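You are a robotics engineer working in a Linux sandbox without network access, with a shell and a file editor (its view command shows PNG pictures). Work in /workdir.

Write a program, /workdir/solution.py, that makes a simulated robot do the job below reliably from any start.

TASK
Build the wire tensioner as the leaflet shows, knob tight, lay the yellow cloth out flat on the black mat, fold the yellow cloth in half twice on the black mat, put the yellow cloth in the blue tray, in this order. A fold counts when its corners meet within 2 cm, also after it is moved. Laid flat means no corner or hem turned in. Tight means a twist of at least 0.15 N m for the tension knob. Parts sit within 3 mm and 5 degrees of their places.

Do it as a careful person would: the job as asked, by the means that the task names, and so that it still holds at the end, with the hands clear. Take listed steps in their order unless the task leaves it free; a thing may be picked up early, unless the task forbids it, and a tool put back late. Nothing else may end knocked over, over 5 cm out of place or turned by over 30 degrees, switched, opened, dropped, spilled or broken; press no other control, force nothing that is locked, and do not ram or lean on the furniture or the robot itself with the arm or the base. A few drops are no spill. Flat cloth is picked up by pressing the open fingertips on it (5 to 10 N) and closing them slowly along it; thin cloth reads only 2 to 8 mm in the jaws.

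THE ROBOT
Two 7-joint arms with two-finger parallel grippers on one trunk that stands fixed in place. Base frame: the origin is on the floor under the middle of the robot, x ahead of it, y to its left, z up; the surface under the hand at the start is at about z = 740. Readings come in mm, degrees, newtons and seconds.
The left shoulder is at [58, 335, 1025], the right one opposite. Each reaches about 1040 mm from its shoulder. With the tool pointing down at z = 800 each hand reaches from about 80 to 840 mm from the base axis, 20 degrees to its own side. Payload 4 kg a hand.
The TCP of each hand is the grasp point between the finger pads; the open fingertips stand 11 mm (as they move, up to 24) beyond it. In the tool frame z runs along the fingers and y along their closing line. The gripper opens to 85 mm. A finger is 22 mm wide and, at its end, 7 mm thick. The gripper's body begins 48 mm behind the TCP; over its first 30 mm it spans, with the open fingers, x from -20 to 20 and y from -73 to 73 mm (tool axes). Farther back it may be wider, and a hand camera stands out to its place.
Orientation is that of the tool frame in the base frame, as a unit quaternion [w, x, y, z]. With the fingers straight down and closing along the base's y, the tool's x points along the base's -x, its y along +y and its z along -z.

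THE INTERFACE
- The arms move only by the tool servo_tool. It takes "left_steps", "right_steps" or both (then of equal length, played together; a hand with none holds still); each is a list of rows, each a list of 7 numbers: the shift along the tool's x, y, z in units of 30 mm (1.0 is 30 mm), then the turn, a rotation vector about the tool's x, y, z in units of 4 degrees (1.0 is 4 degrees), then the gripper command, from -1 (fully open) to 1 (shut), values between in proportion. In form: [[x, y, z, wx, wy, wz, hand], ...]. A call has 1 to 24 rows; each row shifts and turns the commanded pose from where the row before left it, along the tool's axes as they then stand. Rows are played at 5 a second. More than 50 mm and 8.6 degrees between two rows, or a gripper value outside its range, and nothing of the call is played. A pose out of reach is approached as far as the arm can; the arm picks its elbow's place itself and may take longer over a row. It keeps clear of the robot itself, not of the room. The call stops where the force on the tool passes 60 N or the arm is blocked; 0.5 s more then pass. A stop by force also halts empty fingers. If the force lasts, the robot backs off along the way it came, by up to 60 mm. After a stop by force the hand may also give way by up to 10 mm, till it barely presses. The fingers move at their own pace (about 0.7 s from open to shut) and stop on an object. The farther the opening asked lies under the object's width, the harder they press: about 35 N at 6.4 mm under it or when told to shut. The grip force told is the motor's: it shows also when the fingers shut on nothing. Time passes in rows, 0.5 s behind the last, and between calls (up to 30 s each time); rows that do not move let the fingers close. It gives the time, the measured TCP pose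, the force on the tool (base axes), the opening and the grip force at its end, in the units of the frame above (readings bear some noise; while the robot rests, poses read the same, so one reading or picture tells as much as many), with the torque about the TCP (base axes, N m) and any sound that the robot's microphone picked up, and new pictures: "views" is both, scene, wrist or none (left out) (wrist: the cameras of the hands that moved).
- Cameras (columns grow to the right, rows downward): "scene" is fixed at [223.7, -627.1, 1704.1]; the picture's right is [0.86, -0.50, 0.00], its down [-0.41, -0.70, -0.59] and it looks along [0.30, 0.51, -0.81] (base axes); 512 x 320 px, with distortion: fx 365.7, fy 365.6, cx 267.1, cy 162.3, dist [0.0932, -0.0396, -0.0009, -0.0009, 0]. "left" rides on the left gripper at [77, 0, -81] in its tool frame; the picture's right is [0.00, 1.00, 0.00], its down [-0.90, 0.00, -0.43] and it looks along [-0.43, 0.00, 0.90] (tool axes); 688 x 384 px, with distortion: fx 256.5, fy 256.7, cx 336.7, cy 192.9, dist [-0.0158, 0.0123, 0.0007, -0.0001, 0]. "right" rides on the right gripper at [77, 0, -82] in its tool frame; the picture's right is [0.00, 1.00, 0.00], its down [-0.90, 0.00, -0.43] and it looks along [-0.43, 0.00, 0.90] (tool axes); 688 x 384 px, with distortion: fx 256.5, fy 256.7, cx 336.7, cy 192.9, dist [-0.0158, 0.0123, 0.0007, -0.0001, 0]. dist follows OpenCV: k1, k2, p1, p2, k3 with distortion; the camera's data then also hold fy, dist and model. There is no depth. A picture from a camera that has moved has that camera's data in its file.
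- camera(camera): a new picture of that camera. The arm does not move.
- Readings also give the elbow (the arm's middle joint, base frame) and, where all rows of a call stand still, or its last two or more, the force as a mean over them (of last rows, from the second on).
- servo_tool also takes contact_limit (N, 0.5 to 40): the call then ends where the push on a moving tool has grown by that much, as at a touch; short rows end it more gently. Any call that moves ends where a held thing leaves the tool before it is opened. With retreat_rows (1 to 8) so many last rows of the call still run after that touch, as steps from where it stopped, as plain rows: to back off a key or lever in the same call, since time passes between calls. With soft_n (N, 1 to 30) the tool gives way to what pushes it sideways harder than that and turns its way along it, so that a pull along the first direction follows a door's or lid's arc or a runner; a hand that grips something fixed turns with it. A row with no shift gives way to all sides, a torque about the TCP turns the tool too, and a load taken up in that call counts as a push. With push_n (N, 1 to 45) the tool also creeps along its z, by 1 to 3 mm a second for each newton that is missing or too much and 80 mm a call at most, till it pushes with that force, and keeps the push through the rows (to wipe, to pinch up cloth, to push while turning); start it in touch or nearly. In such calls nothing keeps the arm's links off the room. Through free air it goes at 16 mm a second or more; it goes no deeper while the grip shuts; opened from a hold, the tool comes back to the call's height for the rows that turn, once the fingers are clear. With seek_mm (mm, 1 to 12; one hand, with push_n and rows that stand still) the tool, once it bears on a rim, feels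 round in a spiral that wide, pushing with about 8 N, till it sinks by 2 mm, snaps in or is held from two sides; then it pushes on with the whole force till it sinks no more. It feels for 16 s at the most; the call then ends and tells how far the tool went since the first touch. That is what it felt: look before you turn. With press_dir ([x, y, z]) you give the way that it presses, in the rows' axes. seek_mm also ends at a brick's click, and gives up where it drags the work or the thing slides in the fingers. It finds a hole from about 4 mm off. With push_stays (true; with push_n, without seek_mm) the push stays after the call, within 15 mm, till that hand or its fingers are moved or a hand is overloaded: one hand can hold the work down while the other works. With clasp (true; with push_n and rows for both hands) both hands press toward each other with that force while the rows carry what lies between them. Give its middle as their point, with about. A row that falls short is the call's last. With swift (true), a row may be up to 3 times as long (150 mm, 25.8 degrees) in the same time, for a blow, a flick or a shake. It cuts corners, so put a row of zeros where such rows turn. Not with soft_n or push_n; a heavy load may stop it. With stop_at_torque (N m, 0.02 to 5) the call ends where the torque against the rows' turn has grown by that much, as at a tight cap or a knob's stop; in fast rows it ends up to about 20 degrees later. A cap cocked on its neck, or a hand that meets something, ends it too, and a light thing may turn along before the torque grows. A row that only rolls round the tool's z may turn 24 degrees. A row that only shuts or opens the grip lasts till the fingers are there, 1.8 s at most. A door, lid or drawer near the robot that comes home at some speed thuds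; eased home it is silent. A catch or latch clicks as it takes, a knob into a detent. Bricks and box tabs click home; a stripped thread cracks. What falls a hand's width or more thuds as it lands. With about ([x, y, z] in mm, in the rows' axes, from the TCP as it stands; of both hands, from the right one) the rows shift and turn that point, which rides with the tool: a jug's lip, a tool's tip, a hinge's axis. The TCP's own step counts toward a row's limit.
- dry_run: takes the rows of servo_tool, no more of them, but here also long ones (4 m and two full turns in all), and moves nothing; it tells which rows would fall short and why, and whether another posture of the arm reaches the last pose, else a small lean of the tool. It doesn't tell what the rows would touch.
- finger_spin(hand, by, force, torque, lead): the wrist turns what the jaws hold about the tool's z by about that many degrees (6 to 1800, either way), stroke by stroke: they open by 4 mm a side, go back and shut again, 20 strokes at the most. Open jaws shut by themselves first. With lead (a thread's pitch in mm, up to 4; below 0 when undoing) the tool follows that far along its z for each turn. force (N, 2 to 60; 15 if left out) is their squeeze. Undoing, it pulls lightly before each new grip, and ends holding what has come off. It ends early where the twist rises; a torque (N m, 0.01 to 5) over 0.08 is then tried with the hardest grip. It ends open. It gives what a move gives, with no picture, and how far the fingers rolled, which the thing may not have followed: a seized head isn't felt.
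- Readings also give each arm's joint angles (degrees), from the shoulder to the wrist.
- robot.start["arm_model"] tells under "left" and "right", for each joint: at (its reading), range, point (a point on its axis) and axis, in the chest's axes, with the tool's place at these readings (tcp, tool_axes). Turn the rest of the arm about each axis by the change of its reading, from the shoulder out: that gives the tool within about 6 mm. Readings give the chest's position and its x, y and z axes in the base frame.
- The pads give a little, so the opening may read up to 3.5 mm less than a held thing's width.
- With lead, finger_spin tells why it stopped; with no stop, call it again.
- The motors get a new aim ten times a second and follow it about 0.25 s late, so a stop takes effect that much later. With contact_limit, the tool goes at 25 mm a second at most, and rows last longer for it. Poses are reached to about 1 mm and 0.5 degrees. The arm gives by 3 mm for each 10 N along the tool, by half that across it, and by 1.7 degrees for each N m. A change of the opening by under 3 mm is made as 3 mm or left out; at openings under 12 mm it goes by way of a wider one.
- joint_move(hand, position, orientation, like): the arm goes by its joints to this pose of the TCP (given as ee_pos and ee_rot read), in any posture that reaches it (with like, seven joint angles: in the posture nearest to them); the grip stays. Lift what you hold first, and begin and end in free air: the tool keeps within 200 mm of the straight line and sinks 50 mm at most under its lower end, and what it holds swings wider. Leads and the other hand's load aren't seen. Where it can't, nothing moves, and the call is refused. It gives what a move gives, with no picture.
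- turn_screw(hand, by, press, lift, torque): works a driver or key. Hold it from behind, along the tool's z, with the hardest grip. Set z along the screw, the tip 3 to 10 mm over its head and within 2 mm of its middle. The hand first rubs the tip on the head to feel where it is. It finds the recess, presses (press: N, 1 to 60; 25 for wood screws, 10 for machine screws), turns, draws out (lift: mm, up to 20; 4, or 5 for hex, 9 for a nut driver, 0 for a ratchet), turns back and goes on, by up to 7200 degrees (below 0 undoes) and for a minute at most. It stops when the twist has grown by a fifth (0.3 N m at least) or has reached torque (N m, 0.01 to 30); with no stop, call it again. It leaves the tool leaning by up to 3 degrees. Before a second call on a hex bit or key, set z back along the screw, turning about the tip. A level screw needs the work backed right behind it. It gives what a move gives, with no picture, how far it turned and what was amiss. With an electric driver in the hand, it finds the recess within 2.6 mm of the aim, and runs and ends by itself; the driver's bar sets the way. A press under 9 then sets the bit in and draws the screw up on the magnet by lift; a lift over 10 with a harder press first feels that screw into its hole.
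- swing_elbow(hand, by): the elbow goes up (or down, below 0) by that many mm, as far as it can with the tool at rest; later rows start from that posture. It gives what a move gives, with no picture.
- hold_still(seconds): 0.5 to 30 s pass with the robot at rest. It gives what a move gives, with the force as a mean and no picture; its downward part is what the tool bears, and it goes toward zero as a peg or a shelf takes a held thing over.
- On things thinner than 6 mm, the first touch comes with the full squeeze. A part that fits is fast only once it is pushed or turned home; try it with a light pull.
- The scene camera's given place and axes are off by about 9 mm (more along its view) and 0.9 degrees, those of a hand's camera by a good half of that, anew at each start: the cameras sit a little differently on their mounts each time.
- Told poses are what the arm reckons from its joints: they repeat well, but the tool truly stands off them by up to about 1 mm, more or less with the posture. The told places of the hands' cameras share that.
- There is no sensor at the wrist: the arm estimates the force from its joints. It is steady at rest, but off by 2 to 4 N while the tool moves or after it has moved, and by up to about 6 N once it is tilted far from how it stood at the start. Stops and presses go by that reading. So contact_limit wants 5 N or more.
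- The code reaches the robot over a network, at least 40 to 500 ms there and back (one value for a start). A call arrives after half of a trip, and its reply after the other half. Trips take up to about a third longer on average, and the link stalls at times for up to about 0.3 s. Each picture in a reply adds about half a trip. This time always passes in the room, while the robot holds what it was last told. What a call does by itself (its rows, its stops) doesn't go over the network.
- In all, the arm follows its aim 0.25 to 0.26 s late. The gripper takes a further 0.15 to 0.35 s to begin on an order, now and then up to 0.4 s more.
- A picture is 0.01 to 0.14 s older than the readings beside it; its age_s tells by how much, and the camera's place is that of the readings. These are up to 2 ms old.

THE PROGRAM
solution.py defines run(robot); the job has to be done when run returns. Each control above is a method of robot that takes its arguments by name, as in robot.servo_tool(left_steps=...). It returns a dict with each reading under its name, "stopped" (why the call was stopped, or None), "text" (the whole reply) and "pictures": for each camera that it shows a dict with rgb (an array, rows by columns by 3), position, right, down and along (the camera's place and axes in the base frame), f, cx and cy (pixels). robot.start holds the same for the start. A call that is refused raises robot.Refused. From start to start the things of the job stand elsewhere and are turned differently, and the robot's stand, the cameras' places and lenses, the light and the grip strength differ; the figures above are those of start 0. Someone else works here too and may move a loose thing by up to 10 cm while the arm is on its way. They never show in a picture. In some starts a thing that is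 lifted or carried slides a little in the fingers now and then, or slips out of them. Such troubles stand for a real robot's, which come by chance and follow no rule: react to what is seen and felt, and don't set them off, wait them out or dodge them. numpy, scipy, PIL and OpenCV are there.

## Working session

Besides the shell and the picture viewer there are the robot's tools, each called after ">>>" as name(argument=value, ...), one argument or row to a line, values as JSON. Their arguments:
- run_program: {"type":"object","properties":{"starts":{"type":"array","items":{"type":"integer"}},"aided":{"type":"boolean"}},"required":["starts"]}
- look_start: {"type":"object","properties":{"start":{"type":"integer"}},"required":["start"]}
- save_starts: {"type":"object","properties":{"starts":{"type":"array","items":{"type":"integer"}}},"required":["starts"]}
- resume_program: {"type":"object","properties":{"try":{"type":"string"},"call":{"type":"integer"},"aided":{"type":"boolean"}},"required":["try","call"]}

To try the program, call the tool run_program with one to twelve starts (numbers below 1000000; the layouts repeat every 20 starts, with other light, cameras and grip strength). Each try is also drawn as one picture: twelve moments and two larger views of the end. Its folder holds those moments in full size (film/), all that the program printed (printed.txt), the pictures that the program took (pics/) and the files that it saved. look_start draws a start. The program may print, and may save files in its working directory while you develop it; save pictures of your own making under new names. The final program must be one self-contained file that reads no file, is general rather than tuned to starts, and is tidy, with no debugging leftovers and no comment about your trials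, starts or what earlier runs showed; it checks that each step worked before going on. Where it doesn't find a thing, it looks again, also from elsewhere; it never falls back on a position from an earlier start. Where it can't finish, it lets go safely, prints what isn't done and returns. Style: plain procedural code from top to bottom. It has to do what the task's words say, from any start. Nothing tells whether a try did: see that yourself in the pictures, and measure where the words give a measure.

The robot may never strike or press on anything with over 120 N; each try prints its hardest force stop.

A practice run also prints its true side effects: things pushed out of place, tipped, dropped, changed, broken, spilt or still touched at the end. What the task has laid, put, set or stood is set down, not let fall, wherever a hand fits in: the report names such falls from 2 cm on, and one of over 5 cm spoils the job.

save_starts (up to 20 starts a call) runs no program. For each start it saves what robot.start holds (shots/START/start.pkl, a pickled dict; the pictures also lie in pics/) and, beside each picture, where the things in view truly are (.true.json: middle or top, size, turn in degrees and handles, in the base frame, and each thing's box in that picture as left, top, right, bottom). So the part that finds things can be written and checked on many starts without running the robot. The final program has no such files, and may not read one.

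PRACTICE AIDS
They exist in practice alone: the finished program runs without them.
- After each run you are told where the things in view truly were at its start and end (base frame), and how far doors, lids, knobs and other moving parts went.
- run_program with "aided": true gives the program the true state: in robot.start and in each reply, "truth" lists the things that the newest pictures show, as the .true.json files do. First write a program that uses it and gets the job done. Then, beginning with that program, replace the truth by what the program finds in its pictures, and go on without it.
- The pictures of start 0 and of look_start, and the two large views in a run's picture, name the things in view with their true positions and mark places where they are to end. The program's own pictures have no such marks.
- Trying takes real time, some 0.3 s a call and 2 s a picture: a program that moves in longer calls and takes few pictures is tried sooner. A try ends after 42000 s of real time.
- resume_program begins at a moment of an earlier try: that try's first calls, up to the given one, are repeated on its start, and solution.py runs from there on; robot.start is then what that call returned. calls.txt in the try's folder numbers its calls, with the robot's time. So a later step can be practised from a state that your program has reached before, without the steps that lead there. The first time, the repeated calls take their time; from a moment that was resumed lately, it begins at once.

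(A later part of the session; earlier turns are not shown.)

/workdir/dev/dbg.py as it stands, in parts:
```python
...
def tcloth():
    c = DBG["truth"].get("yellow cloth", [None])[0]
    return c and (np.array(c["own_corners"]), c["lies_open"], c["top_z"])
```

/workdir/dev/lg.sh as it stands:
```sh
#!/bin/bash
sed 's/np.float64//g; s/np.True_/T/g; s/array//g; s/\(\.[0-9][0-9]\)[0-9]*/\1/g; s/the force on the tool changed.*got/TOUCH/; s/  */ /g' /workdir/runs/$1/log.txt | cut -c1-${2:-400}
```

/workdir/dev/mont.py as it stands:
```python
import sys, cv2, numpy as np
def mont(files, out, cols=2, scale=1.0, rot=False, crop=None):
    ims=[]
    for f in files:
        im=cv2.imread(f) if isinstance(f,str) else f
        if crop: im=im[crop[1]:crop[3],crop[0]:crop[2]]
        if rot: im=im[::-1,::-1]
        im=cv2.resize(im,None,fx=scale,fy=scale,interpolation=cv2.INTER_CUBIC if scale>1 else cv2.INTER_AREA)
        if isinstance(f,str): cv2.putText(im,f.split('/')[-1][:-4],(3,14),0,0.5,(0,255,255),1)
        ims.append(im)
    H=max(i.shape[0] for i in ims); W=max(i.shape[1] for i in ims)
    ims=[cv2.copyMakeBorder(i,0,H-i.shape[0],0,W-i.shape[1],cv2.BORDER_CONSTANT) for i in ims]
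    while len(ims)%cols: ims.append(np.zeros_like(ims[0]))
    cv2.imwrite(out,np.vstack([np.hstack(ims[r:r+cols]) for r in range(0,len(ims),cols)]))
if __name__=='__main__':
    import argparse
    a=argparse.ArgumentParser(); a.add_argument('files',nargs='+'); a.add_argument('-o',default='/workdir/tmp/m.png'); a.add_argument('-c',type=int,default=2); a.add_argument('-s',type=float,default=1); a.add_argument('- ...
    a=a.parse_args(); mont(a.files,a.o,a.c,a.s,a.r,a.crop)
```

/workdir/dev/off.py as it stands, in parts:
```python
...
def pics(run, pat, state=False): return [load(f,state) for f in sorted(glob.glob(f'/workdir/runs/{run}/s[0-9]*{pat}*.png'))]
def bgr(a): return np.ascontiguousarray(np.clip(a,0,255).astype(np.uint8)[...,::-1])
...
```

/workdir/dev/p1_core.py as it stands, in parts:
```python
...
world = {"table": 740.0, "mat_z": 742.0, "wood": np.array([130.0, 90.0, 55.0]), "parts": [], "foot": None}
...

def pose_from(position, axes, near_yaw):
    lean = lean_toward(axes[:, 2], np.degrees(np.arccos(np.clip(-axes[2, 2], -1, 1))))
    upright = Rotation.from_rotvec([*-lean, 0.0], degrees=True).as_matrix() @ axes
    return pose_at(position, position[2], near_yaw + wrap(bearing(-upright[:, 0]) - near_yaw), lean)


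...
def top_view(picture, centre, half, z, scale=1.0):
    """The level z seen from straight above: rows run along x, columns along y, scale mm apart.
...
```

>>> run_program(
  starts=[0,1,2,3,5,7],
  aided=true,
)

```text
start 0: the program ran to its end; ended at 292 s after 122 calls; force stops 0; side effects: none; picture: runs/016_start0/film.png
truly, at the start (base frame, mm): tensioner foot middle [398.0, -181.0, 791.0], turned -71.0 degrees; pressure disc middle [688.0, -153.0, 744.0], turned 79.0 degrees; felt pad middle [470.0, -303.0, 745.0], turned 131.0 degrees; felt pad middle [611.0, -285.0, 745.0], turned 156.0 degrees; pressure disc middle [634.0, -407.0, 744.0], turned 159.0 degrees; buffer sleeve middle [743.0, -267.0, 751.0], turned 164.0 degrees; thrust collar middle [453.0, -411.0, 744.0], turned 44.0 degrees; tension knob middle [607.0, -191.0, 748.0], turned -126.0 degrees; yellow cloth middle [811.0, 379.0, 760.0], its own corners [[813.0, 460.0, 781.0], [708.0, 413.0, 745.0], [788.0, 282.0, 776.0], [894.0, 334.0, 745.0]], 25% lying open; black mat top [545.0, 100.0, 742.0], turned -90.0 degrees; tray top [470.0, 471.0, 744.0], turned -89.0 degrees; blue tray middle [470.0, 471.0, 752.0], turned -89.0 degrees
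truly, at the end (base frame, mm): tensioner foot middle [398.0, -181.0, 791.0], turned -71.0 degrees; pressure disc middle [688.0, -153.0, 744.0], turned 79.0 degrees; felt pad middle [470.0, -303.0, 745.0], turned 131.0 degrees; felt pad middle [611.0, -285.0, 745.0], turned 156.0 degrees; pressure disc middle [634.0, -407.0, 744.0], turned 159.0 degrees; buffer sleeve middle [743.0, -267.0, 751.0], turned 164.0 degrees; thrust collar middle [453.0, -411.0, 744.0], turned 44.0 degrees; tension knob middle [607.0, -191.0, 748.0], turned -126.0 degrees; yellow cloth middle [537.0, 15.0, 758.0], its own corners [[736.0, -28.0, 743.0], [496.0, 78.0, 743.0], [433.0, -49.0, 743.0], [452.0, 79.0, 743.0]], 33% lying open; black mat top [545.0, 100.0, 742.0], turned -90.0 degrees; tray top [470.0, 471.0, 744.0], turned -89.0 degrees; blue tray middle [470.0, 471.0, 752.0], turned -89.0 degrees; white tub middle [809.0, 379.0, 760.0], turned -59.0 degrees

start 1: the program ran to its end; ended at 246 s after 114 calls; force stops 0; side effects: none; picture: runs/016_start1/film.png
truly, at the start (base frame, mm): tensioner foot middle [402.0, -233.0, 791.0], turned -157.0 degrees; pressure disc middle [393.0, -350.0, 744.0], turned 137.0 degrees; felt pad middle [288.0, -354.0, 745.0], turned 46.0 degrees; felt pad middle [550.0, -394.0, 745.0], turned 79.0 degrees; pressure disc middle [550.0, -464.0, 744.0], turned 156.0 degrees; buffer sleeve middle [527.0, -237.0, 751.0], turned 157.0 degrees; thrust collar middle [288.0, -413.0, 744.0], turned -134.0 degrees; tension knob middle [431.0, -470.0, 748.0], turned 67.0 degrees; yellow cloth middle [593.0, 425.0, 760.0], its own corners [[636.0, 494.0, 781.0], [523.0, 507.0, 745.0], [524.0, 354.0, 776.0], [641.0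, 344.0, 745.0]], 24% lying open; black mat top [445.0, 50.0, 742.0], turned -90.0 degrees; tray top [377.0, 417.0, 744.0], turned -89.0 degrees; white tub middle [592.0, 426.0, 760.0], turned -90.0 degrees; tensioner leaflet middle [781.0, -292.0, 873.0], turned -92.0 degrees; blue tray middle [377.0, 417.0, 752.0], turned -89.0 degrees
truly, at the end (base frame, mm): tensioner foot middle [402.0, -233.0, 791.0], turned -157.0 degrees; pressure disc middle [393.0, -350.0, 744.0], turned 137.0 degrees; felt pad middle [288.0, -354.0, 745.0], turned 46.0 degrees; felt pad middle [550.0, -394.0, 745.0], turned 79.0 degrees; pressure disc middle [550.0, -464.0, 744.0], turned 156.0 degrees; buffer sleeve middle [527.0, -237.0, 751.0], turned 157.0 degrees; thrust collar middle [288.0, -413.0, 744.0], turned -134.0 degrees; tension knob middle [431.0, -470.0, 748.0], turned 67.0 degrees; yellow cloth middle [416.0, 91.0, 748.0], its own corners [[270.0, -45.0, 743.0], [558.0, -62.0, 748.0], [507.0, 199.0, 743.0], [286.0, 224.0, 743.0]], 73% lying open; black mat top [445.0, 50.0, 742.0], turned -90.0 degrees; tray top [377.0, 417.0, 744.0], turned -89.0 degrees; blue tray middle [377.0, 417.0, 752.0], turned -89.0 degrees; white tub middle [592.0, 426.0, 760.0], turned -90.0 degrees; tensioner leaflet middle [781.0, -292.0, 873.0], turned -92.0 degrees

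start 2: the program ran to its end; ended at 258 s after 114 calls; force stops 0; side effects: none; picture: runs/016_start2/film.png
truly, at the start (base frame, mm): tensioner foot middle [730.0, -352.0, 791.0], turned -84.0 degrees; pressure disc middle [565.0, -306.0, 744.0], turned -170.0 degrees; felt pad middle [549.0, -450.0, 745.0], turned -151.0 degrees; felt pad middle [720.0, -216.0, 745.0], turned -149.0 degrees; pressure disc middle [447.0, -293.0, 744.0], turned -89.0 degrees; buffer sleeve middle [615.0, -361.0, 751.0], turned -172.0 degrees; thrust collar middle [632.0, -200.0, 744.0], turned -26.0 degrees; tension knob middle [371.0, -294.0, 748.0], turned -21.0 degrees; yellow cloth middle [722.0, 377.0, 760.0], its own corners [[750.0, 453.0, 781.0], [636.0, 443.0, 745.0], [669.0, 293.0, 776.0], [785.0, 308.0, 745.0]], 25% lying open; black mat top [545.0, 50.0, 742.0], turned -90.0 degrees; tray top [473.0, 447.0, 744.0], turned -84.0 degrees; blue tray middle [473.0, 447.0, 752.0], turned -84.0 degrees; white tub middle [720.0, 377.0, 760.0], turned -79.0 degrees
truly, at the end (base frame, mm): tensioner foot middle [730.0, -352.0, 791.0], turned -84.0 degrees; pressure disc middle [565.0, -306.0, 744.0], turned -170.0 degrees; felt pad middle [549.0, -450.0, 745.0], turned -151.0 degrees; felt pad middle [720.0, -216.0, 745.0], turned -149.0 degrees; pressure disc middle [447.0, -293.0, 744.0], turned -89.0 degrees; buffer sleeve middle [615.0, -361.0, 751.0], turned -172.0 degrees; thrust collar middle [632.0, -200.0, 744.0], turned -26.0 degrees; tension knob middle [371.0, -294.0, 748.0], turned -21.0 degrees; yellow cloth middle [485.0, 101.0, 756.0], its own corners [[404.0, 69.0, 743.0], [326.0, 85.0, 741.0], [507.0, 104.0, 743.0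], [613.0, 134.0, 743.0]], 38% lying open; black mat top [545.0, 50.0, 742.0], turned -90.0 degrees; tray top [473.0, 447.0, 744.0], turned -84.0 degrees; white tub middle [720.0, 377.0, 760.0], turned -79.0 degrees; blue tray middle [473.0, 447.0, 752.0], turned -84.0 degrees

start 3: the program ran to its end; ended at 302 s after 159 calls; force stops 0; side effects: none; picture: runs/016_start3/film.png
truly, at the start (base frame, mm): tensioner foot middle [490.0, -413.0, 791.0], turned -176.0 degrees; pressure disc middle [415.0, -210.0, 744.0], turned -37.0 degrees; felt pad middle [583.0, -259.0, 745.0], turned -68.0 degrees; felt pad middle [515.0, -241.0, 745.0], turned 12.0 degrees; pressure disc middle [647.0, -254.0, 744.0], turned 130.0 degrees; buffer sleeve middle [655.0, -356.0, 751.0], turned -46.0 degrees; thrust collar middle [652.0, -477.0, 744.0], turned 154.0 degrees; tension knob middle [749.0, -205.0, 748.0], turned -91.0 degrees; yellow cloth middle [859.0, 369.0, 760.0], its own corners [[889.0, 444.0, 781.0], [775.0, 437.0, 745.0], [804.0, 286.0, 776.0], [921.0, 298.0, 745.0]], 24% lying open; black mat top [595.0, 50.0, 742.0], turned -90.0 degrees; tray top [522.0, 398.0, 744.0], turned -91.0 degrees; blue tray middle [522.0, 398.0, 752.0], turned -91.0 degrees
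truly, at the end (base frame, mm): tensioner foot middle [490.0, -413.0, 791.0], turned -176.0 degrees; pressure disc middle [415.0, -210.0, 744.0], turned -37.0 degrees; felt pad middle [583.0, -259.0, 745.0], turned -68.0 degrees; felt pad middle [515.0, -241.0, 745.0], turned 12.0 degrees; pressure disc middle [647.0, -254.0, 744.0], turned 130.0 degrees; buffer sleeve middle [655.0, -356.0, 751.0], turned -46.0 degrees; thrust collar middle [652.0, -477.0, 744.0], turned 154.0 degrees; tension knob middle [749.0, -205.0, 748.0], turned -91.0 degrees; yellow cloth middle [859.0, 369.0, 760.0], its own corners [[889.0, 444.0, 781.0], [775.0, 437.0, 745.0], [804.0, 286.0, 776.0], [921.0, 298.0, 745.0]], 24% lying open; black mat top [595.0, 50.0, 742.0], turned -90.0 degrees; tray top [522.0, 398.0, 744.0], turned -91.0 degrees; blue tray middle [522.0, 398.0, 752.0], turned -91.0 degrees; white tub middle [858.0, 369.0, 760.0], turned -80.0 degrees; tensioner leaflet middle [928.0, -289.0, 873.0], turned -98.0 degrees

start 5: the program ran to its end; ended at 235 s after 109 calls; force stops 0; side effects: none; picture: runs/016_start5/film.png
truly, at the start (base frame, mm): tensioner foot middle [416.0, -389.0, 791.0], turned -11.0 degrees; pressure disc middle [308.0, -316.0, 744.0], turned -61.0 degrees; felt pad middle [314.0, -499.0, 745.0], turned 151.0 degrees; felt pad middle [328.0, -237.0, 745.0], turned 141.0 degrees; pressure disc middle [483.0, -291.0, 744.0], turned 178.0 degrees; buffer sleeve middle [630.0, -233.0, 751.0], turned -5.0 degrees; thrust collar middle [573.0, -306.0, 744.0], turned -107.0 degrees; tension knob middle [632.0, -436.0, 748.0], turned 125.0 degrees; yellow cloth middle [627.0, 359.0, 760.0], its own corners [[671.0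, 427.0, 781.0], [558.0, 443.0, 745.0], [556.0, 290.0, 776.0], [673.0, 278.0, 745.0]], 24% lying open; black mat top [445.0, 0.0, 742.0], turned -90.0 degrees; tray top [366.0, 401.0, 744.0], turned -83.0 degrees; tensioner leaflet middle [794.0, -417.0, 873.0], turned -87.0 degrees
truly, at the end (base frame, mm): tensioner foot middle [416.0, -389.0, 791.0], turned -11.0 degrees; pressure disc middle [308.0, -316.0, 744.0], turned -61.0 degrees; felt pad middle [314.0, -499.0, 745.0], turned 151.0 degrees; felt pad middle [328.0, -237.0, 745.0], turned 141.0 degrees; pressure disc middle [483.0, -291.0, 744.0], turned 178.0 degrees; buffer sleeve middle [630.0, -233.0, 751.0], turned -5.0 degrees; thrust collar middle [573.0, -306.0, 744.0], turned -107.0 degrees; tension knob middle [632.0, -436.0, 748.0], turned 125.0 degrees; yellow cloth middle [416.0, 15.0, 759.0], its own corners [[451.0, 131.0, 751.0], [231.0, 28.0, 743.0], [371.0, -37.0, 750.0], [588.0, 7.0, 743.0]], 37% lying open; tray top [366.0, 401.0, 744.0], turned -83.0 degrees; blue tray middle [366.0, 401.0, 752.0], turned -83.0 degrees; white tub middle [626.0, 360.0, 760.0], turned -91.0 degrees

start 7: the program ran to its end; ended at 274 s after 133 calls; force stops 0; side effects: none; picture: runs/016_start7/film.png
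truly, at the start (base frame, mm): tensioner foot middle [486.0, -234.0, 791.0], turned 132.0 degrees; pressure disc middle [556.0, -361.0, 744.0], turned -122.0 degrees; felt pad middle [447.0, -463.0, 745.0], turned -173.0 degrees; felt pad middle [431.0, -367.0, 745.0], turned 151.0 degrees; pressure disc middle [716.0, -202.0, 744.0], turned 176.0 degrees; buffer sleeve middle [775.0, -232.0, 751.0], turned 165.0 degrees; thrust collar middle [585.0, -473.0, 744.0], turned -74.0 degrees; tension knob middle [659.0, -416.0, 748.0], turned 99.0 degrees; yellow cloth middle [771.0, 382.0, 760.0], its own corners [[839.0, 426.0, 781.0], [742.0, 486.0, 745.0], [679.0, 346.0, 776.0], [781.0, 289.0, 745.0]], 24% lying open; black mat top [595.0, 50.0, 742.0], turned -90.0 degrees; tray top [502.0, 408.0, 744.0], turned -91.0 degrees; blue tray middle [502.0, 408.0, 752.0], turned -91.0 degrees
truly, at the end (base frame, mm): tensioner foot middle [486.0, -234.0, 791.0], turned 132.0 degrees; pressure disc middle [556.0, -361.0, 744.0], turned -122.0 degrees; felt pad middle [447.0, -463.0, 745.0], turned -173.0 degrees; felt pad middle [431.0, -367.0, 745.0], turned 151.0 degrees; pressure disc middle [716.0, -202.0, 744.0], turned 176.0 degrees; buffer sleeve middle [775.0, -232.0, 751.0], turned 165.0 degrees; thrust collar middle [585.0, -473.0, 744.0], turned -74.0 degrees; tension knob middle [659.0, -416.0, 748.0], turned 99.0 degrees; yellow cloth middle [502.0, 55.0, 757.0], its own corners [[628.0, -1.0, 743.0], [569.0, 96.0, 743.0], [502.0, -8.0, 743.0], [482.0, -22.0, 781.0]], 28% lying open; black mat top [595.0, 50.0, 742.0], turned -90.0 degrees; tray top [502.0, 408.0, 744.0], turned -91.0 degrees; blue tray middle [502.0, 408.0, 752.0], turned -91.0 degrees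; white tub middle [770.0, 383.0, 760.0], turned -115.0 degrees
```

```bash
cd /workdir/dev; for s in 0 1 3; do echo == $s; ./lg.sh 016_start$s 230 | tail -n +4 | head -32; done; ls ../runs/016_start0 | tr '\n' ' '
```

```text
== 0
[109|147|s15] tub 2.3
[127|216|s16] hang [[635, 209, 991], [624, 150, 999], [622, 90, 841], [697, 186, 834]] 0.13 1094.0 [2.3, 85.1]
[140|248|s18] view [[432, 247, 743], [401, 151, 755], [537, 98, 743], [587, 190, 777]] 0.37 787.0 [84.7, 85.1]
[140|248|s18] free [0] [0.13, 0.8, 0.99, 0.11]
[155|266|s18] pinched [(0.0, (25.5), ([-0.2, 0.5, 6.8]))]
[159|273|s20] hang [[428, 255, 750], [401, 152, 755], [537, 98, 743], [587, 189, 778]] 0.39 789.0 [0.0, 85.1]
[171|281|s22] view [[428, 255, 750], [401, 152, 755], [537, 98, 743], [587, 189, 778]] 0.39 789.0 [85.1, 85.1]
[171|281|s22] free [0] [0.2, 0.88, 0.99, 0.11]
[189|311|s22] pinched [(1.9, (25.4), ([ 0. , -0.4, 6.9]))]
[193|323|s24] hang [[336, 129, 1154], [253, 210, 912], [332, 105, 743], [344, 225, 852]] 0.12 1162.0 [1.9, 85.1]
[205|346|s26] view [[727, 126, 743], [482, 175, 782], [347, 59, 743], [532, 139, 743]] 0.38 793.0 [85.1, 85.1]
[205|346|s26] free [0, 2] [0.32, 0.63, 0.25, 0.96]
[222|374|s26] pinched [(2.3, (25.2), ([2.1, 0.1, 6.9]))]
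[228|391|s28] hang [[693, 131, 743], [462, 215, 765], [509, 112, 1066], [482, 71, 791]] 0.18 1073.0 [85.1, 1.9]
[240|413|s30] view [[686, 130, 743], [441, 205, 748], [339, 124, 750], [456, 77, 743]] 0.35 794.0 [85.1, 84.7]
[240|413|s30] free [0, 1, 2] [0.27, 0.24, 0.18, 0.76]
[240|413|s30] spread {'left': (([447.2, 186. ]), (197.95)), 'right': (([672.1, 115.6]), (-44.06))} {'left': (135.0), 'right': (-135.0)} 1
[269|464|s30] pinched [(1.1, (25.5), ([1.1, 0.8, 6.1])), (2.7, (26.2), ([-0.3, -1. , 4.6]))]
[276|485|s32] !! stopped in row 11 (left hand): the held thing left the tool; the commanded pose is now the measured one
[276|485|s32] forces [ 1.8 0.5 -1.4] [ 0.8 -0.5 -0.6]
[276|486|s33] hang2 [[368, -26, 1070], [332, 71, 863], [423, -80, 743], [321, 58, 809]] 0.15 1091.0 [0.0, 1.9]
[282|502|s34] laid2 [[717, -24, 756], [490, 73, 743], [431, -49, 743], [447, 77, 748]] 0.31 797.0 [0.0, 1.9]
[291|522|s36] view [[736, -28, 743], [496, 78, 743], [433, -49, 743], [452, 79, 743]] 0.33 796.0 [84.7, 84.7]
== 1
[79|97|s15] tub 2.1
[89|136|s16] hang [[630, 100, 978], [614, 132, 863], [671, 28, 850], [682, 81, 962]] 0.12 1097.0 [2.1, 85.1]
[102|174|s18] view [[354, 143, 747], [432, 209, 745], [454, -8, 743], [372, 0, 769]] 0.42 787.0 [84.7, 85.1]
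[102|174|s18] free [1, 2] [0.99, 0.26, 0.25, 0.97]
[102|174|s18] spread {'left': (([417.1, 195.7]), (131.77)), 'right': (([434.7, -2.8]), (-105.15))} {'left': (135.0), 'right': (-135.0)} 1
[116|205|s18] pinched [(2.5, (25.5), ([-1.6, 0.8, 6.9])), (2.1, (27.1), ([ 0.8, -0.5, 7. ]))]
[119|215|s20] !! stopped in row 9 (right hand): the held thing left the tool; the commanded pose is now the measured one
[119|215|s20] forces [-1.9 0.4 -0.4] [ 1.2 -0.1 -0.6]
[119|216|s21] hang2 [[381, 154, 817], [450, 203, 1054], [548, 119, 788], [401, 206, 743]] 0.14 1072.0 [2.5, 0.0]
[126|237|s22] laid2 [[333, 187, 768], [600, 216, 743], [485, 185, 748], [457, 190, 743]] 0.3 795.0 [2.5, 0.0]
[132|248|s24] view [[333, 189, 769], [602, 208, 743], [485, 185, 751], [457, 190, 743]] 0.31 796.0 [85.1, 84.7]
[132|248|s24] free [1] [0.19, 0.27, 0.99, 0.99]
[144|265|s24] pinched [(2.5, (25.8), ([-1.9, 0.5, 6.7]))]
[149|282|s26] hang [[254, 18, 949], [244, 78, 1150], [266, 10, 870], [182, 138, 779]] 0.16 1176.0 [2.5, 84.7]
[161|310|s28] view [[422, 5, 777], [664, 88, 742], [426, 0, 743], [310, 160, 745]] 0.45 779.0 [85.1, 84.7]
[161|310|s28] free [1, 2, 3] [0.45, 0.22, 0.37, 0.24]
[161|310|s28] spread {'left': (([329.3, 165.1]), (104.82)), 'right': (([432.4, 18.9]), (-18.77))} {'left': (45.0), 'right': (-45.00)} -1
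[188|404|s28] pinched [(2.5, (25.4), ([0.2, 1.4, 7. ])), (3.6, (27.3), ([1.4, 0.1, 6.9]))]
[196|432|s30] forces [ 0. -2.2 -0.7] [1. 1.3 0.3]
[196|433|s31] hang2 [[614, -47, 1078], [625, -54, 807], [573, 229, 848], [641, 219, 1074]] 0.16 1092.0 [2.5, 1.5]
[201|451|s32] laid2 [[297, -49, 747], [496, -58, 744], [428, 220, 743], [294, 221, 743]] 0.59 778.0 [2.5, 1.5]
[208|466|s34] view [[279, -62, 759], [477, -59, 745], [428, 219, 743], [292, 223, 743]] 0.6 775.0 [85.1, 85.1]
[208|466|s34] free [0, 2, 3] [0.26, 0.54, 0.28, 0.17]
[208|466|s34] spread {'left': (([301.4, 205.3]), (208.04)), 'right': (([292.2, -47. ]), (-41.40))} {'left': (225.0), 'right': (-45.00)} -1
[222|492|s34] pinched [(4.0, (26.7), ([ 0.2, -0.7, 7.1])), (2.1, (25.0), ([ 0.6, -0.1, 6.8]))]
[229|520|s36] forces [ -2.9 -11.6 -1.3] [ 1.6 10.3 -0.5]
[229|521|s37] hang2 [[611, -41, 1077], [635, -77, 845], [608, 192, 831], [643, 221, 1070]] 0.13 1093.0 [3.6, 2.1]
[235|541|s38] laid2 [[297, -43, 746], [559, -64, 747], [507, 199, 743], [300, 224, 743]] 0.7 775.0 [3.6, 2.1]
[245|560|s40] view [[270, -45, 743], [558, -62, 748], [507, 199, 743], [286, 224, 743]] 0.73 777.0 [85.1, 85.1]
== 3
[86|59|s15] tub 0.0
[98|68|s16] hang [[889, 444, 781], [775, 437, 745], [804, 286, 776], [921, 298, 745]] 0.24 798.0 [0.0, 85.3]
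[109|77|s18] view [[889, 444, 781], [775, 437, 745], [804, 286, 776], [921, 298, 745]] 0.24 798.0 [85.3, 85.3]
[109|77|s18] free [3] [1.0, 1.0, 1.0, 0.24]
[126|86|s18] pinched [(0.0, (156.1), ([0.8, 0.5, 0.8]))]
[132|92|s20] hang [[889, 444, 781], [775, 437, 745], [804, 286, 776], [921, 298, 745]] 0.24 798.0 [0.0, 85.3]
[156|109|s22] view [[889, 444, 781], [775, 437, 745], [804, 286, 776], [921, 298, 745]] 0.24 798.0 [85.3, 85.3]
[156|109|s22] free [3] [1.0, 1.0, 1.0, 0.24]
[173|119|s22] pinched [(0.0, (139.4), ([1.2, 0. , 0.5]))]
[180|125|s24] hang [[889, 444, 781], [775, 437, 745], [804, 286, 776], [921, 298, 745]] 0.24 798.0 [0.0, 85.3]
[204|142|s26] view [[889, 444, 781], [775, 437, 745], [804, 286, 776], [921, 298, 745]] 0.24 798.0 [85.3, 85.3]
[204|142|s26] free [3] [1.0, 1.0, 1.0, 0.23]
[224|152|s26] pinched [(0.0, (138.3), ([1.2, 0.3, 0.8]))]
[230|159|s28] hang [[889, 444, 781], [775, 437, 745], [804, 286, 776], [921, 298, 745]] 0.24 798.0 [0.0, 85.3]
[254|176|s30] view [[889, 444, 781], [775, 437, 745], [804, 286, 776], [921, 298, 745]] 0.24 798.0 [85.3, 85.3]
[254|176|s30] free [3] [1.0, 1.0, 1.0, 0.23]
[272|186|s30] pinched [(0.0, (139.3), ([1.2, 0.3, 0.7]))]
[278|192|s32] hang [[889, 444, 781], [775, 437, 745], [804, 286, 776], [921, 298, 745]] 0.24 798.0 [0.0, 85.3]
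[301|208|s34] view [[889, 444, 781], [775, 437, 745], [804, 286, 776], [921, 298, 745]] 0.24 798.0 [85.3, 85.3]
calls.txt film film.png log.txt pics printed.txt s001_l_look_for_mat.pkl s001_l_look_for_mat.png s002_l_look_for_mat.pkl s002_l_look_for_mat.png s003_l_calibrate.pkl s003_l_calibrate.png s004_l_calibrate.pkl s004_l_calibrate.png s005_l_calibrate.pkl s005_l_calibrate.png s006_l_calibrate.pkl s006_l_calibrate.png s007_l_calibrate.pkl s007_l_calibrate.png s008_l_calibrate.pkl s008_l_calibrate.png s009_r_calibrate.pkl s009_r_calibrate.png s010_r_calibrate.pkl s010_r_calibrate.png s011_r_calibrate.pkl s011_r_calibrate.png s012_r_calibrate.pkl s012_r_calibrate.png s013_r_calibrate.pkl s013_r_calibrate.png s014_r_calibrate.pkl s014_r_calibrate.png s015_l_tub.pkl s015_l_tub.png s016_s_hang.png s017_l_look_at_mat.pkl s017_l_look_at_mat.png s018_r_look_at_mat.pkl s018_r_look_at_mat.png s019_l_pinched.pkl s019_l_pinched.png s020_s_hang.png s021_l_look_at_mat.pkl s021_l_look_at_mat.png s022_r_look_at_mat.pkl s022_r_look_at_mat.png s023_l_pinched.pkl s023_l_pinched.png s024_s_hang.png s025_l_look_at_mat.pkl s025_l_look_at_mat.png s026_r_look_at_mat.pkl s026_r_look_at_mat.png s027_r_pinched.pkl s027_r_pinched.png s028_s_hang.png s029_l_look_at_mat.pkl s029_l_look_at_mat.png s030_r_look_at_mat.pkl s030_r_look_at_mat.png s031_l_pinched.pkl s031_l_pinched.png s032_r_pinched.pkl s032_r_pinched.png s033_s_hang2.png s034_s_laid2.png s035_l_look_at_mat.pkl s035_l_look_at_mat.png s036_r_look_at_mat.pkl s036_r_look_at_mat.png solution.py 
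```

```bash
cd /workdir; python3 dev/mont.py $(ls runs/016_start0/s0*.png | tail -n +15) -c 4 -s 0.6
```

```text
(no output)
```

View /workdir/tmp/m.png

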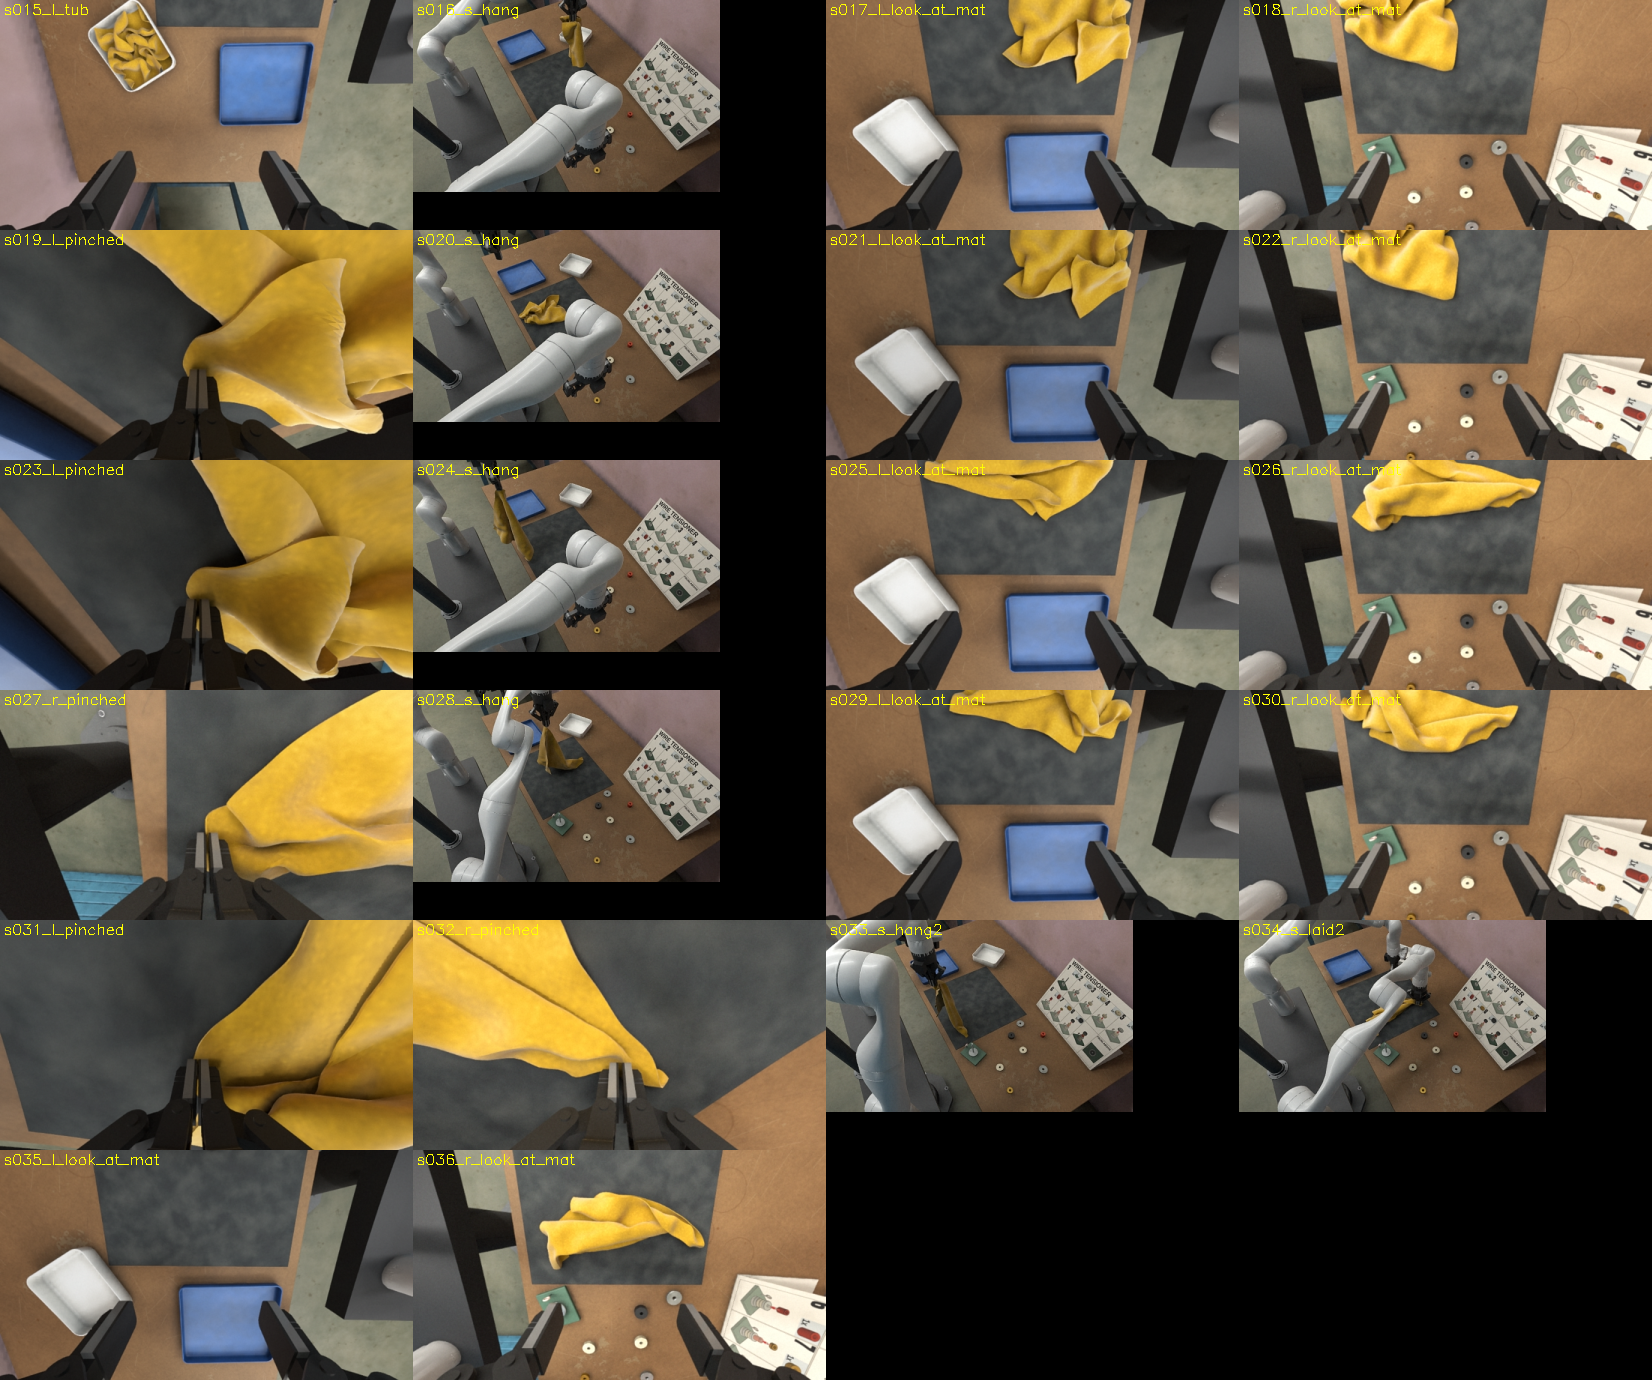

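```bash
cd /workdir; python3 dev/mont.py $(ls runs/016_start1/s0*.png | tail -n +17) -c 4 -s 0.6; cd dev;  for s in 2 5 7; do echo == $s; ./lg.sh 016_start$s 200 | grep -v "free\|laid2\| hang " | tail -n +4 | head -32; done
```

```text
== 2
[90|119|s15] tub 2.8
[114|205|s18] view [[471, 168, 743], [495, 52, 743], [463, -9, 743], [469, 2, 743]] 0.22 796.0 [85.1, 85.1]
[128|223|s18] pinched [(0.0, (25.5), ([-2. , -0.5, 6.8]))]
[147|239|s22] view [[473, 172, 747], [495, 52, 743], [463, -9, 743], [469, -2, 744]] 0.22 794.0 [85.1, 85.1]
[147|239|s22] spread {'left': (([459.8, 157. ]), (138.60)), 'right': (([453., 10.]), (-127.00))} {'left': (135.0), 'right': (-134.99)} 1
[163|294|s22] pinched [(0.0, (25.4), ([-0.3, 2.7, 6.9])), (3.2, (27.0), ([-1.6, -2.5, 6.9]))]
[168|312|s24] forces [ 0.5 0.2 -0.6] [ 2.2 0.6 -0.6]
[168|313|s25] hang2 [[434, -66, 801], [399, -16, 743], [375, -119, 837], [346, -57, 1067]] 0.16 1088.0 [0.0, 2.8]
[181|343|s28] view [[526, -79, 743], [474, -7, 743], [482, -115, 743], [704, -65, 743]] 0.28 806.0 [85.1, 85.1]
[181|343|s28] spread {'left': (([688.8, -51.9]), (49.25)), 'right': (([478.7, -95.3]), (-170.47))} {'left': (135.0), 'right': (-135.0)} 1
[201|398|s28] pinched [(5.3, (25.7), ([-2.6, 1.1, 6. ])), (0.0, (26.2), ([-0.1, 2.3, 6.5]))]
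[209|428|s30] forces [-1.5 0. -1.8] [ 0.5 -0.7 0.5]
[209|430|s31] hang2 [[416, 280, 814], [354, 238, 743], [429, 233, 846], [348, 220, 1072]] 0.15 1093.0 [2.3, 0.0]
[222|463|s34] view [[475, 196, 743], [357, 233, 743], [571, 214, 743], [712, 215, 743]] 0.47 777.0 [84.9, 85.1]
[237|483|s34] pinched [(2.3, (25.8), ([-1. , 0.4, 7. ]))]
[257|536|s38] view [[404, 69, 743], [326, 85, 741], [507, 104, 743], [613, 134, 743]] 0.38 793.0 [85.1, 85.1]
== 5
[87|115|s15] tub 2.5
[109|174|s18] view [[475, 71, 768], [293, 97, 743], [447, -11, 744], [514, 54, 745]] 0.31 781.0 [85.2, 85.2]
[122|196|s18] pinched [(1.9, (26.8), ([-1.1, -1.3, 6.8]))]
[139|232|s22] view [[343, 114, 756], [312, 11, 743], [497, 35, 743], [644, 28, 743]] 0.53 781.0 [85.2, 85.2]
[139|232|s22] spread {'left': (([362.2, 108.4]), (253.64)), 'right': (([625.3, 21. ]), (-69.62))} {'left': (135.0), 'right': (-135.00)} 1
[156|266|s22] pinched [(4.7, (26.4), ([ 0.1, -2.2, 7. ])), (3.7, (25.7), ([-1.3, -2.1, 6.9]))]
[162|288|s24] forces [ 0.9 -1.2 -0.3] [ 0.4 -0.6 -0.9]
[162|288|s25] hang2 [[243, 162, 1080], [241, 188, 825], [218, -131, 823], [244, -103, 1075]] 0.19 1093.0 [1.9, 3.1]
[175|321|s28] view [[613, 168, 743], [325, 193, 743], [338, -147, 743], [615, -113, 743]] 0.95 761.0 [85.2, 85.2]
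[175|321|s28] spread {'left': (([338.7, 178.4]), (43.31)), 'right': (([ 349.6, -130.7]), (-35.47))} {'left': (45.0), 'right': (-45.00)} -1
[185|336|s28] pinched [(1.9, (25.8), ([ 0.6, -4.6, 6.8])), (0.0, (25.4), ([-0.9, 0.2, 7. ]))]
[186|341|s30] !! stopped in row 3 (right hand): the held thing left the tool; the commanded pose is now the measured one
[186|341|s30] forces [ 0.2 -0.6 -2.2] [ 0.7 -0.7 -1.8]
[186|342|s31] hang2 [[588, 223, 743], [332, 180, 813], [314, -118, 743], [595, -92, 743]] 0.94 831.0 [1.9, 0.0]
[201|379|s34] view [[544, 265, 741], [278, 166, 743], [374, 168, 747], [546, -5, 743]] 0.54 796.0 [85.2, 85.2]
[216|410|s34] pinched [(2.8, (25.4), ([ 1.4, -1.2, 7.2]))]
[235|454|s38] view [[451, 131, 751], [231, 28, 743], [371, -37, 750], [588, 7, 743]] 0.37 808.0 [85.2, 85.2]
== 7
[95|151|s15] tub 3.9
[118|236|s18] view [[578, 39, 743], [535, 117, 743], [494, 5, 743], [502, 9, 780]] 0.22 799.0 [85.0, 85.0]
[131|256|s18] pinched [(0.0, (26.7), ([-1. , 0.9, 6.6]))]
[161|290|s22] view [[596, 21, 743], [548, 109, 743], [497, 1, 743], [482, -11, 786]] 0.25 793.0 [85.0, 85.0]
[175|311|s22] pinched [(0.0, (25.3), ([-1.3, -0.1, 6.7]))]
[202|337|s26] view [[604, 20, 743], [551, 106, 743], [497, 0, 743], [483, -15, 783]] 0.25 793.0 [85.0, 85.0]
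[214|356|s26] pinched [(0.0, (25.8), ([-1. , 0.8, 6.7]))]
[237|377|s30] view [[617, 6, 746], [568, 97, 743], [500, -6, 743], [479, -20, 783]] 0.26 793.0 [85.0, 85.0]
[251|398|s30] pinched [(0.0, (25.3), ([-0.3, -0.1, 6.6]))]
[274|419|s34] view [[628, -1, 743], [569, 96, 743], [502, -8, 743], [482, -22, 781]] 0.28 791.0 [85.0, 85.0]
```

View /workdir/tmp/m.png

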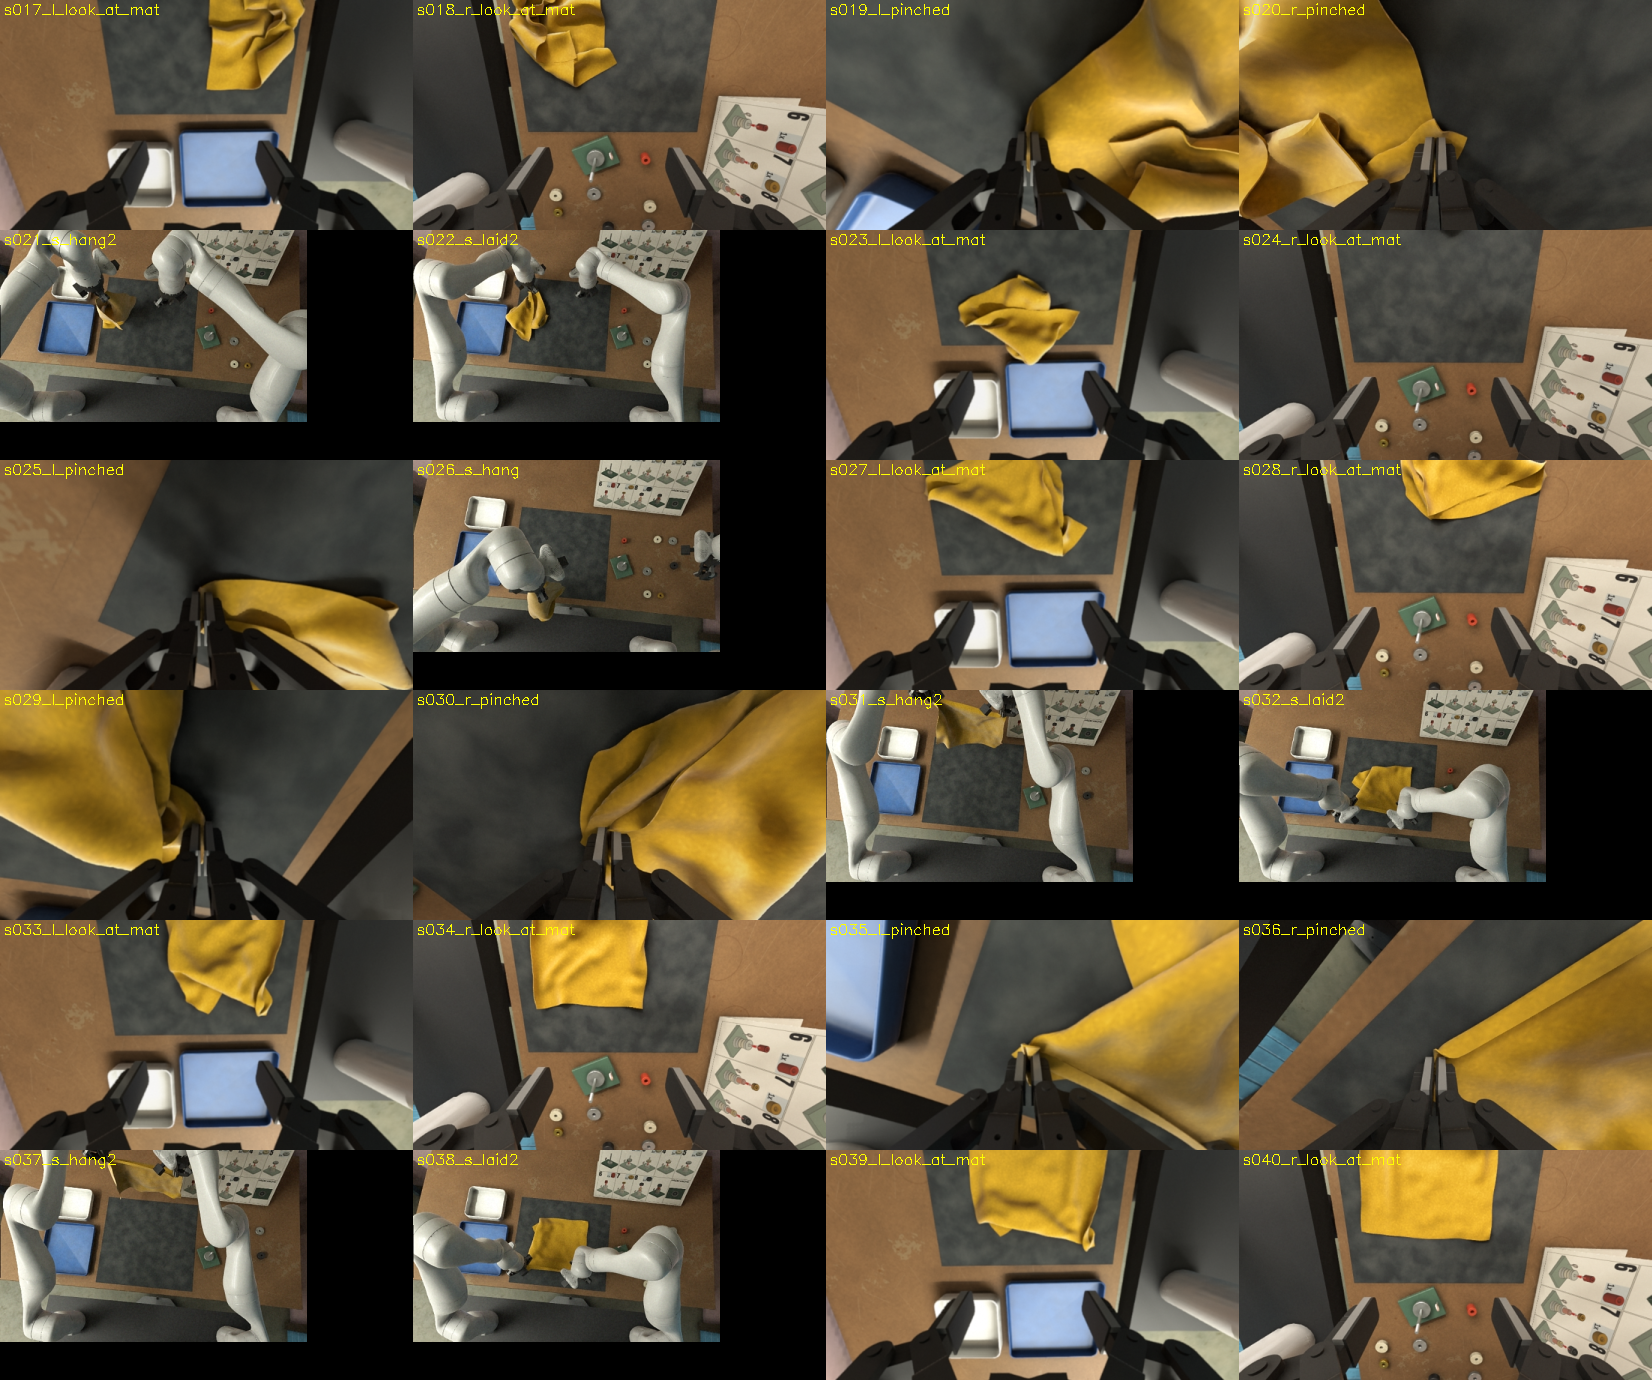

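```bash
cd /workdir; cat >> dev/off.py <<'E'
def fused(P, z=742.5, half=290, scale=1.0):
    c=world['mat']['middle']; out=0; tot=0
    for p in P:
        rgb,v,o=top_view(p,c,half,z,scale); g=o+scale*np.moveaxis(np.indices(v.shape),0,-1)
        w=v*np.exp(-np.linalg.norm(g-p['position'][:2],axis=-1)/3).astype(np.float64); out=out+rgb*w[...,None]; tot=tot+w
    im=bgr(out/(tot[...,None]+1e-300))
    T=[p['truth']['yellow cloth'][0] for p in P if 'yellow cloth' in p['truth']]
    if T:
        for i,k in enumerate(T[-1]['own_corners']):
            q=((np.array(k[:2])-o)/scale)[::-1].round().astype(int); cv2.circle(im,tuple(map(int,q)),4,(255,0,255),1); cv2.putText(im,str(i),(int(q[0])+5,int(q[1])),0,0.45,(255,255,0),1)
        cv2.putText(im,P[0]['file'].split('runs/')[1][:16]+' %.2f'%T[-1]['lies_open'],(3,14),0,0.5,(0,255,255),1)
    return im,o
E
cat > tmp/a.py <<'E'
exec(open('/workdir/dev/off.py').read())
ims=[]
for r in ['016_start5','016_start2','016_start7']:
    P=pics(r,'look_at_mat',True)
    for k in range(0,len(P),2): ims.append(fused(P[k:k+2],half=260,scale=1.6)[0])
mont(ims,'/workdir/tmp/m.png',5)
E
python3 tmp/a.py; grep -n "" runs/016_start5/calls.txt | sed -n '78,92p' | cut -c1-150
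```

```text
78:78 178.7 s servo_tool
79:79 179.9 s servo_tool
80:80 184.6 s servo_tool
81:81 184.7 s camera
82:82 184.9 s camera
83:83 186.2 s servo_tool
84:84 186.3 s camera
85:85 191.8 s servo_tool
86:86 194.1 s servo_tool
87:87 194.2 s camera
88:88 196.7 s servo_tool
89:89 198.1 s servo_tool
90:90 200.7 s servo_tool
91:91 200.8 s camera
92:92 201.1 s camera
```

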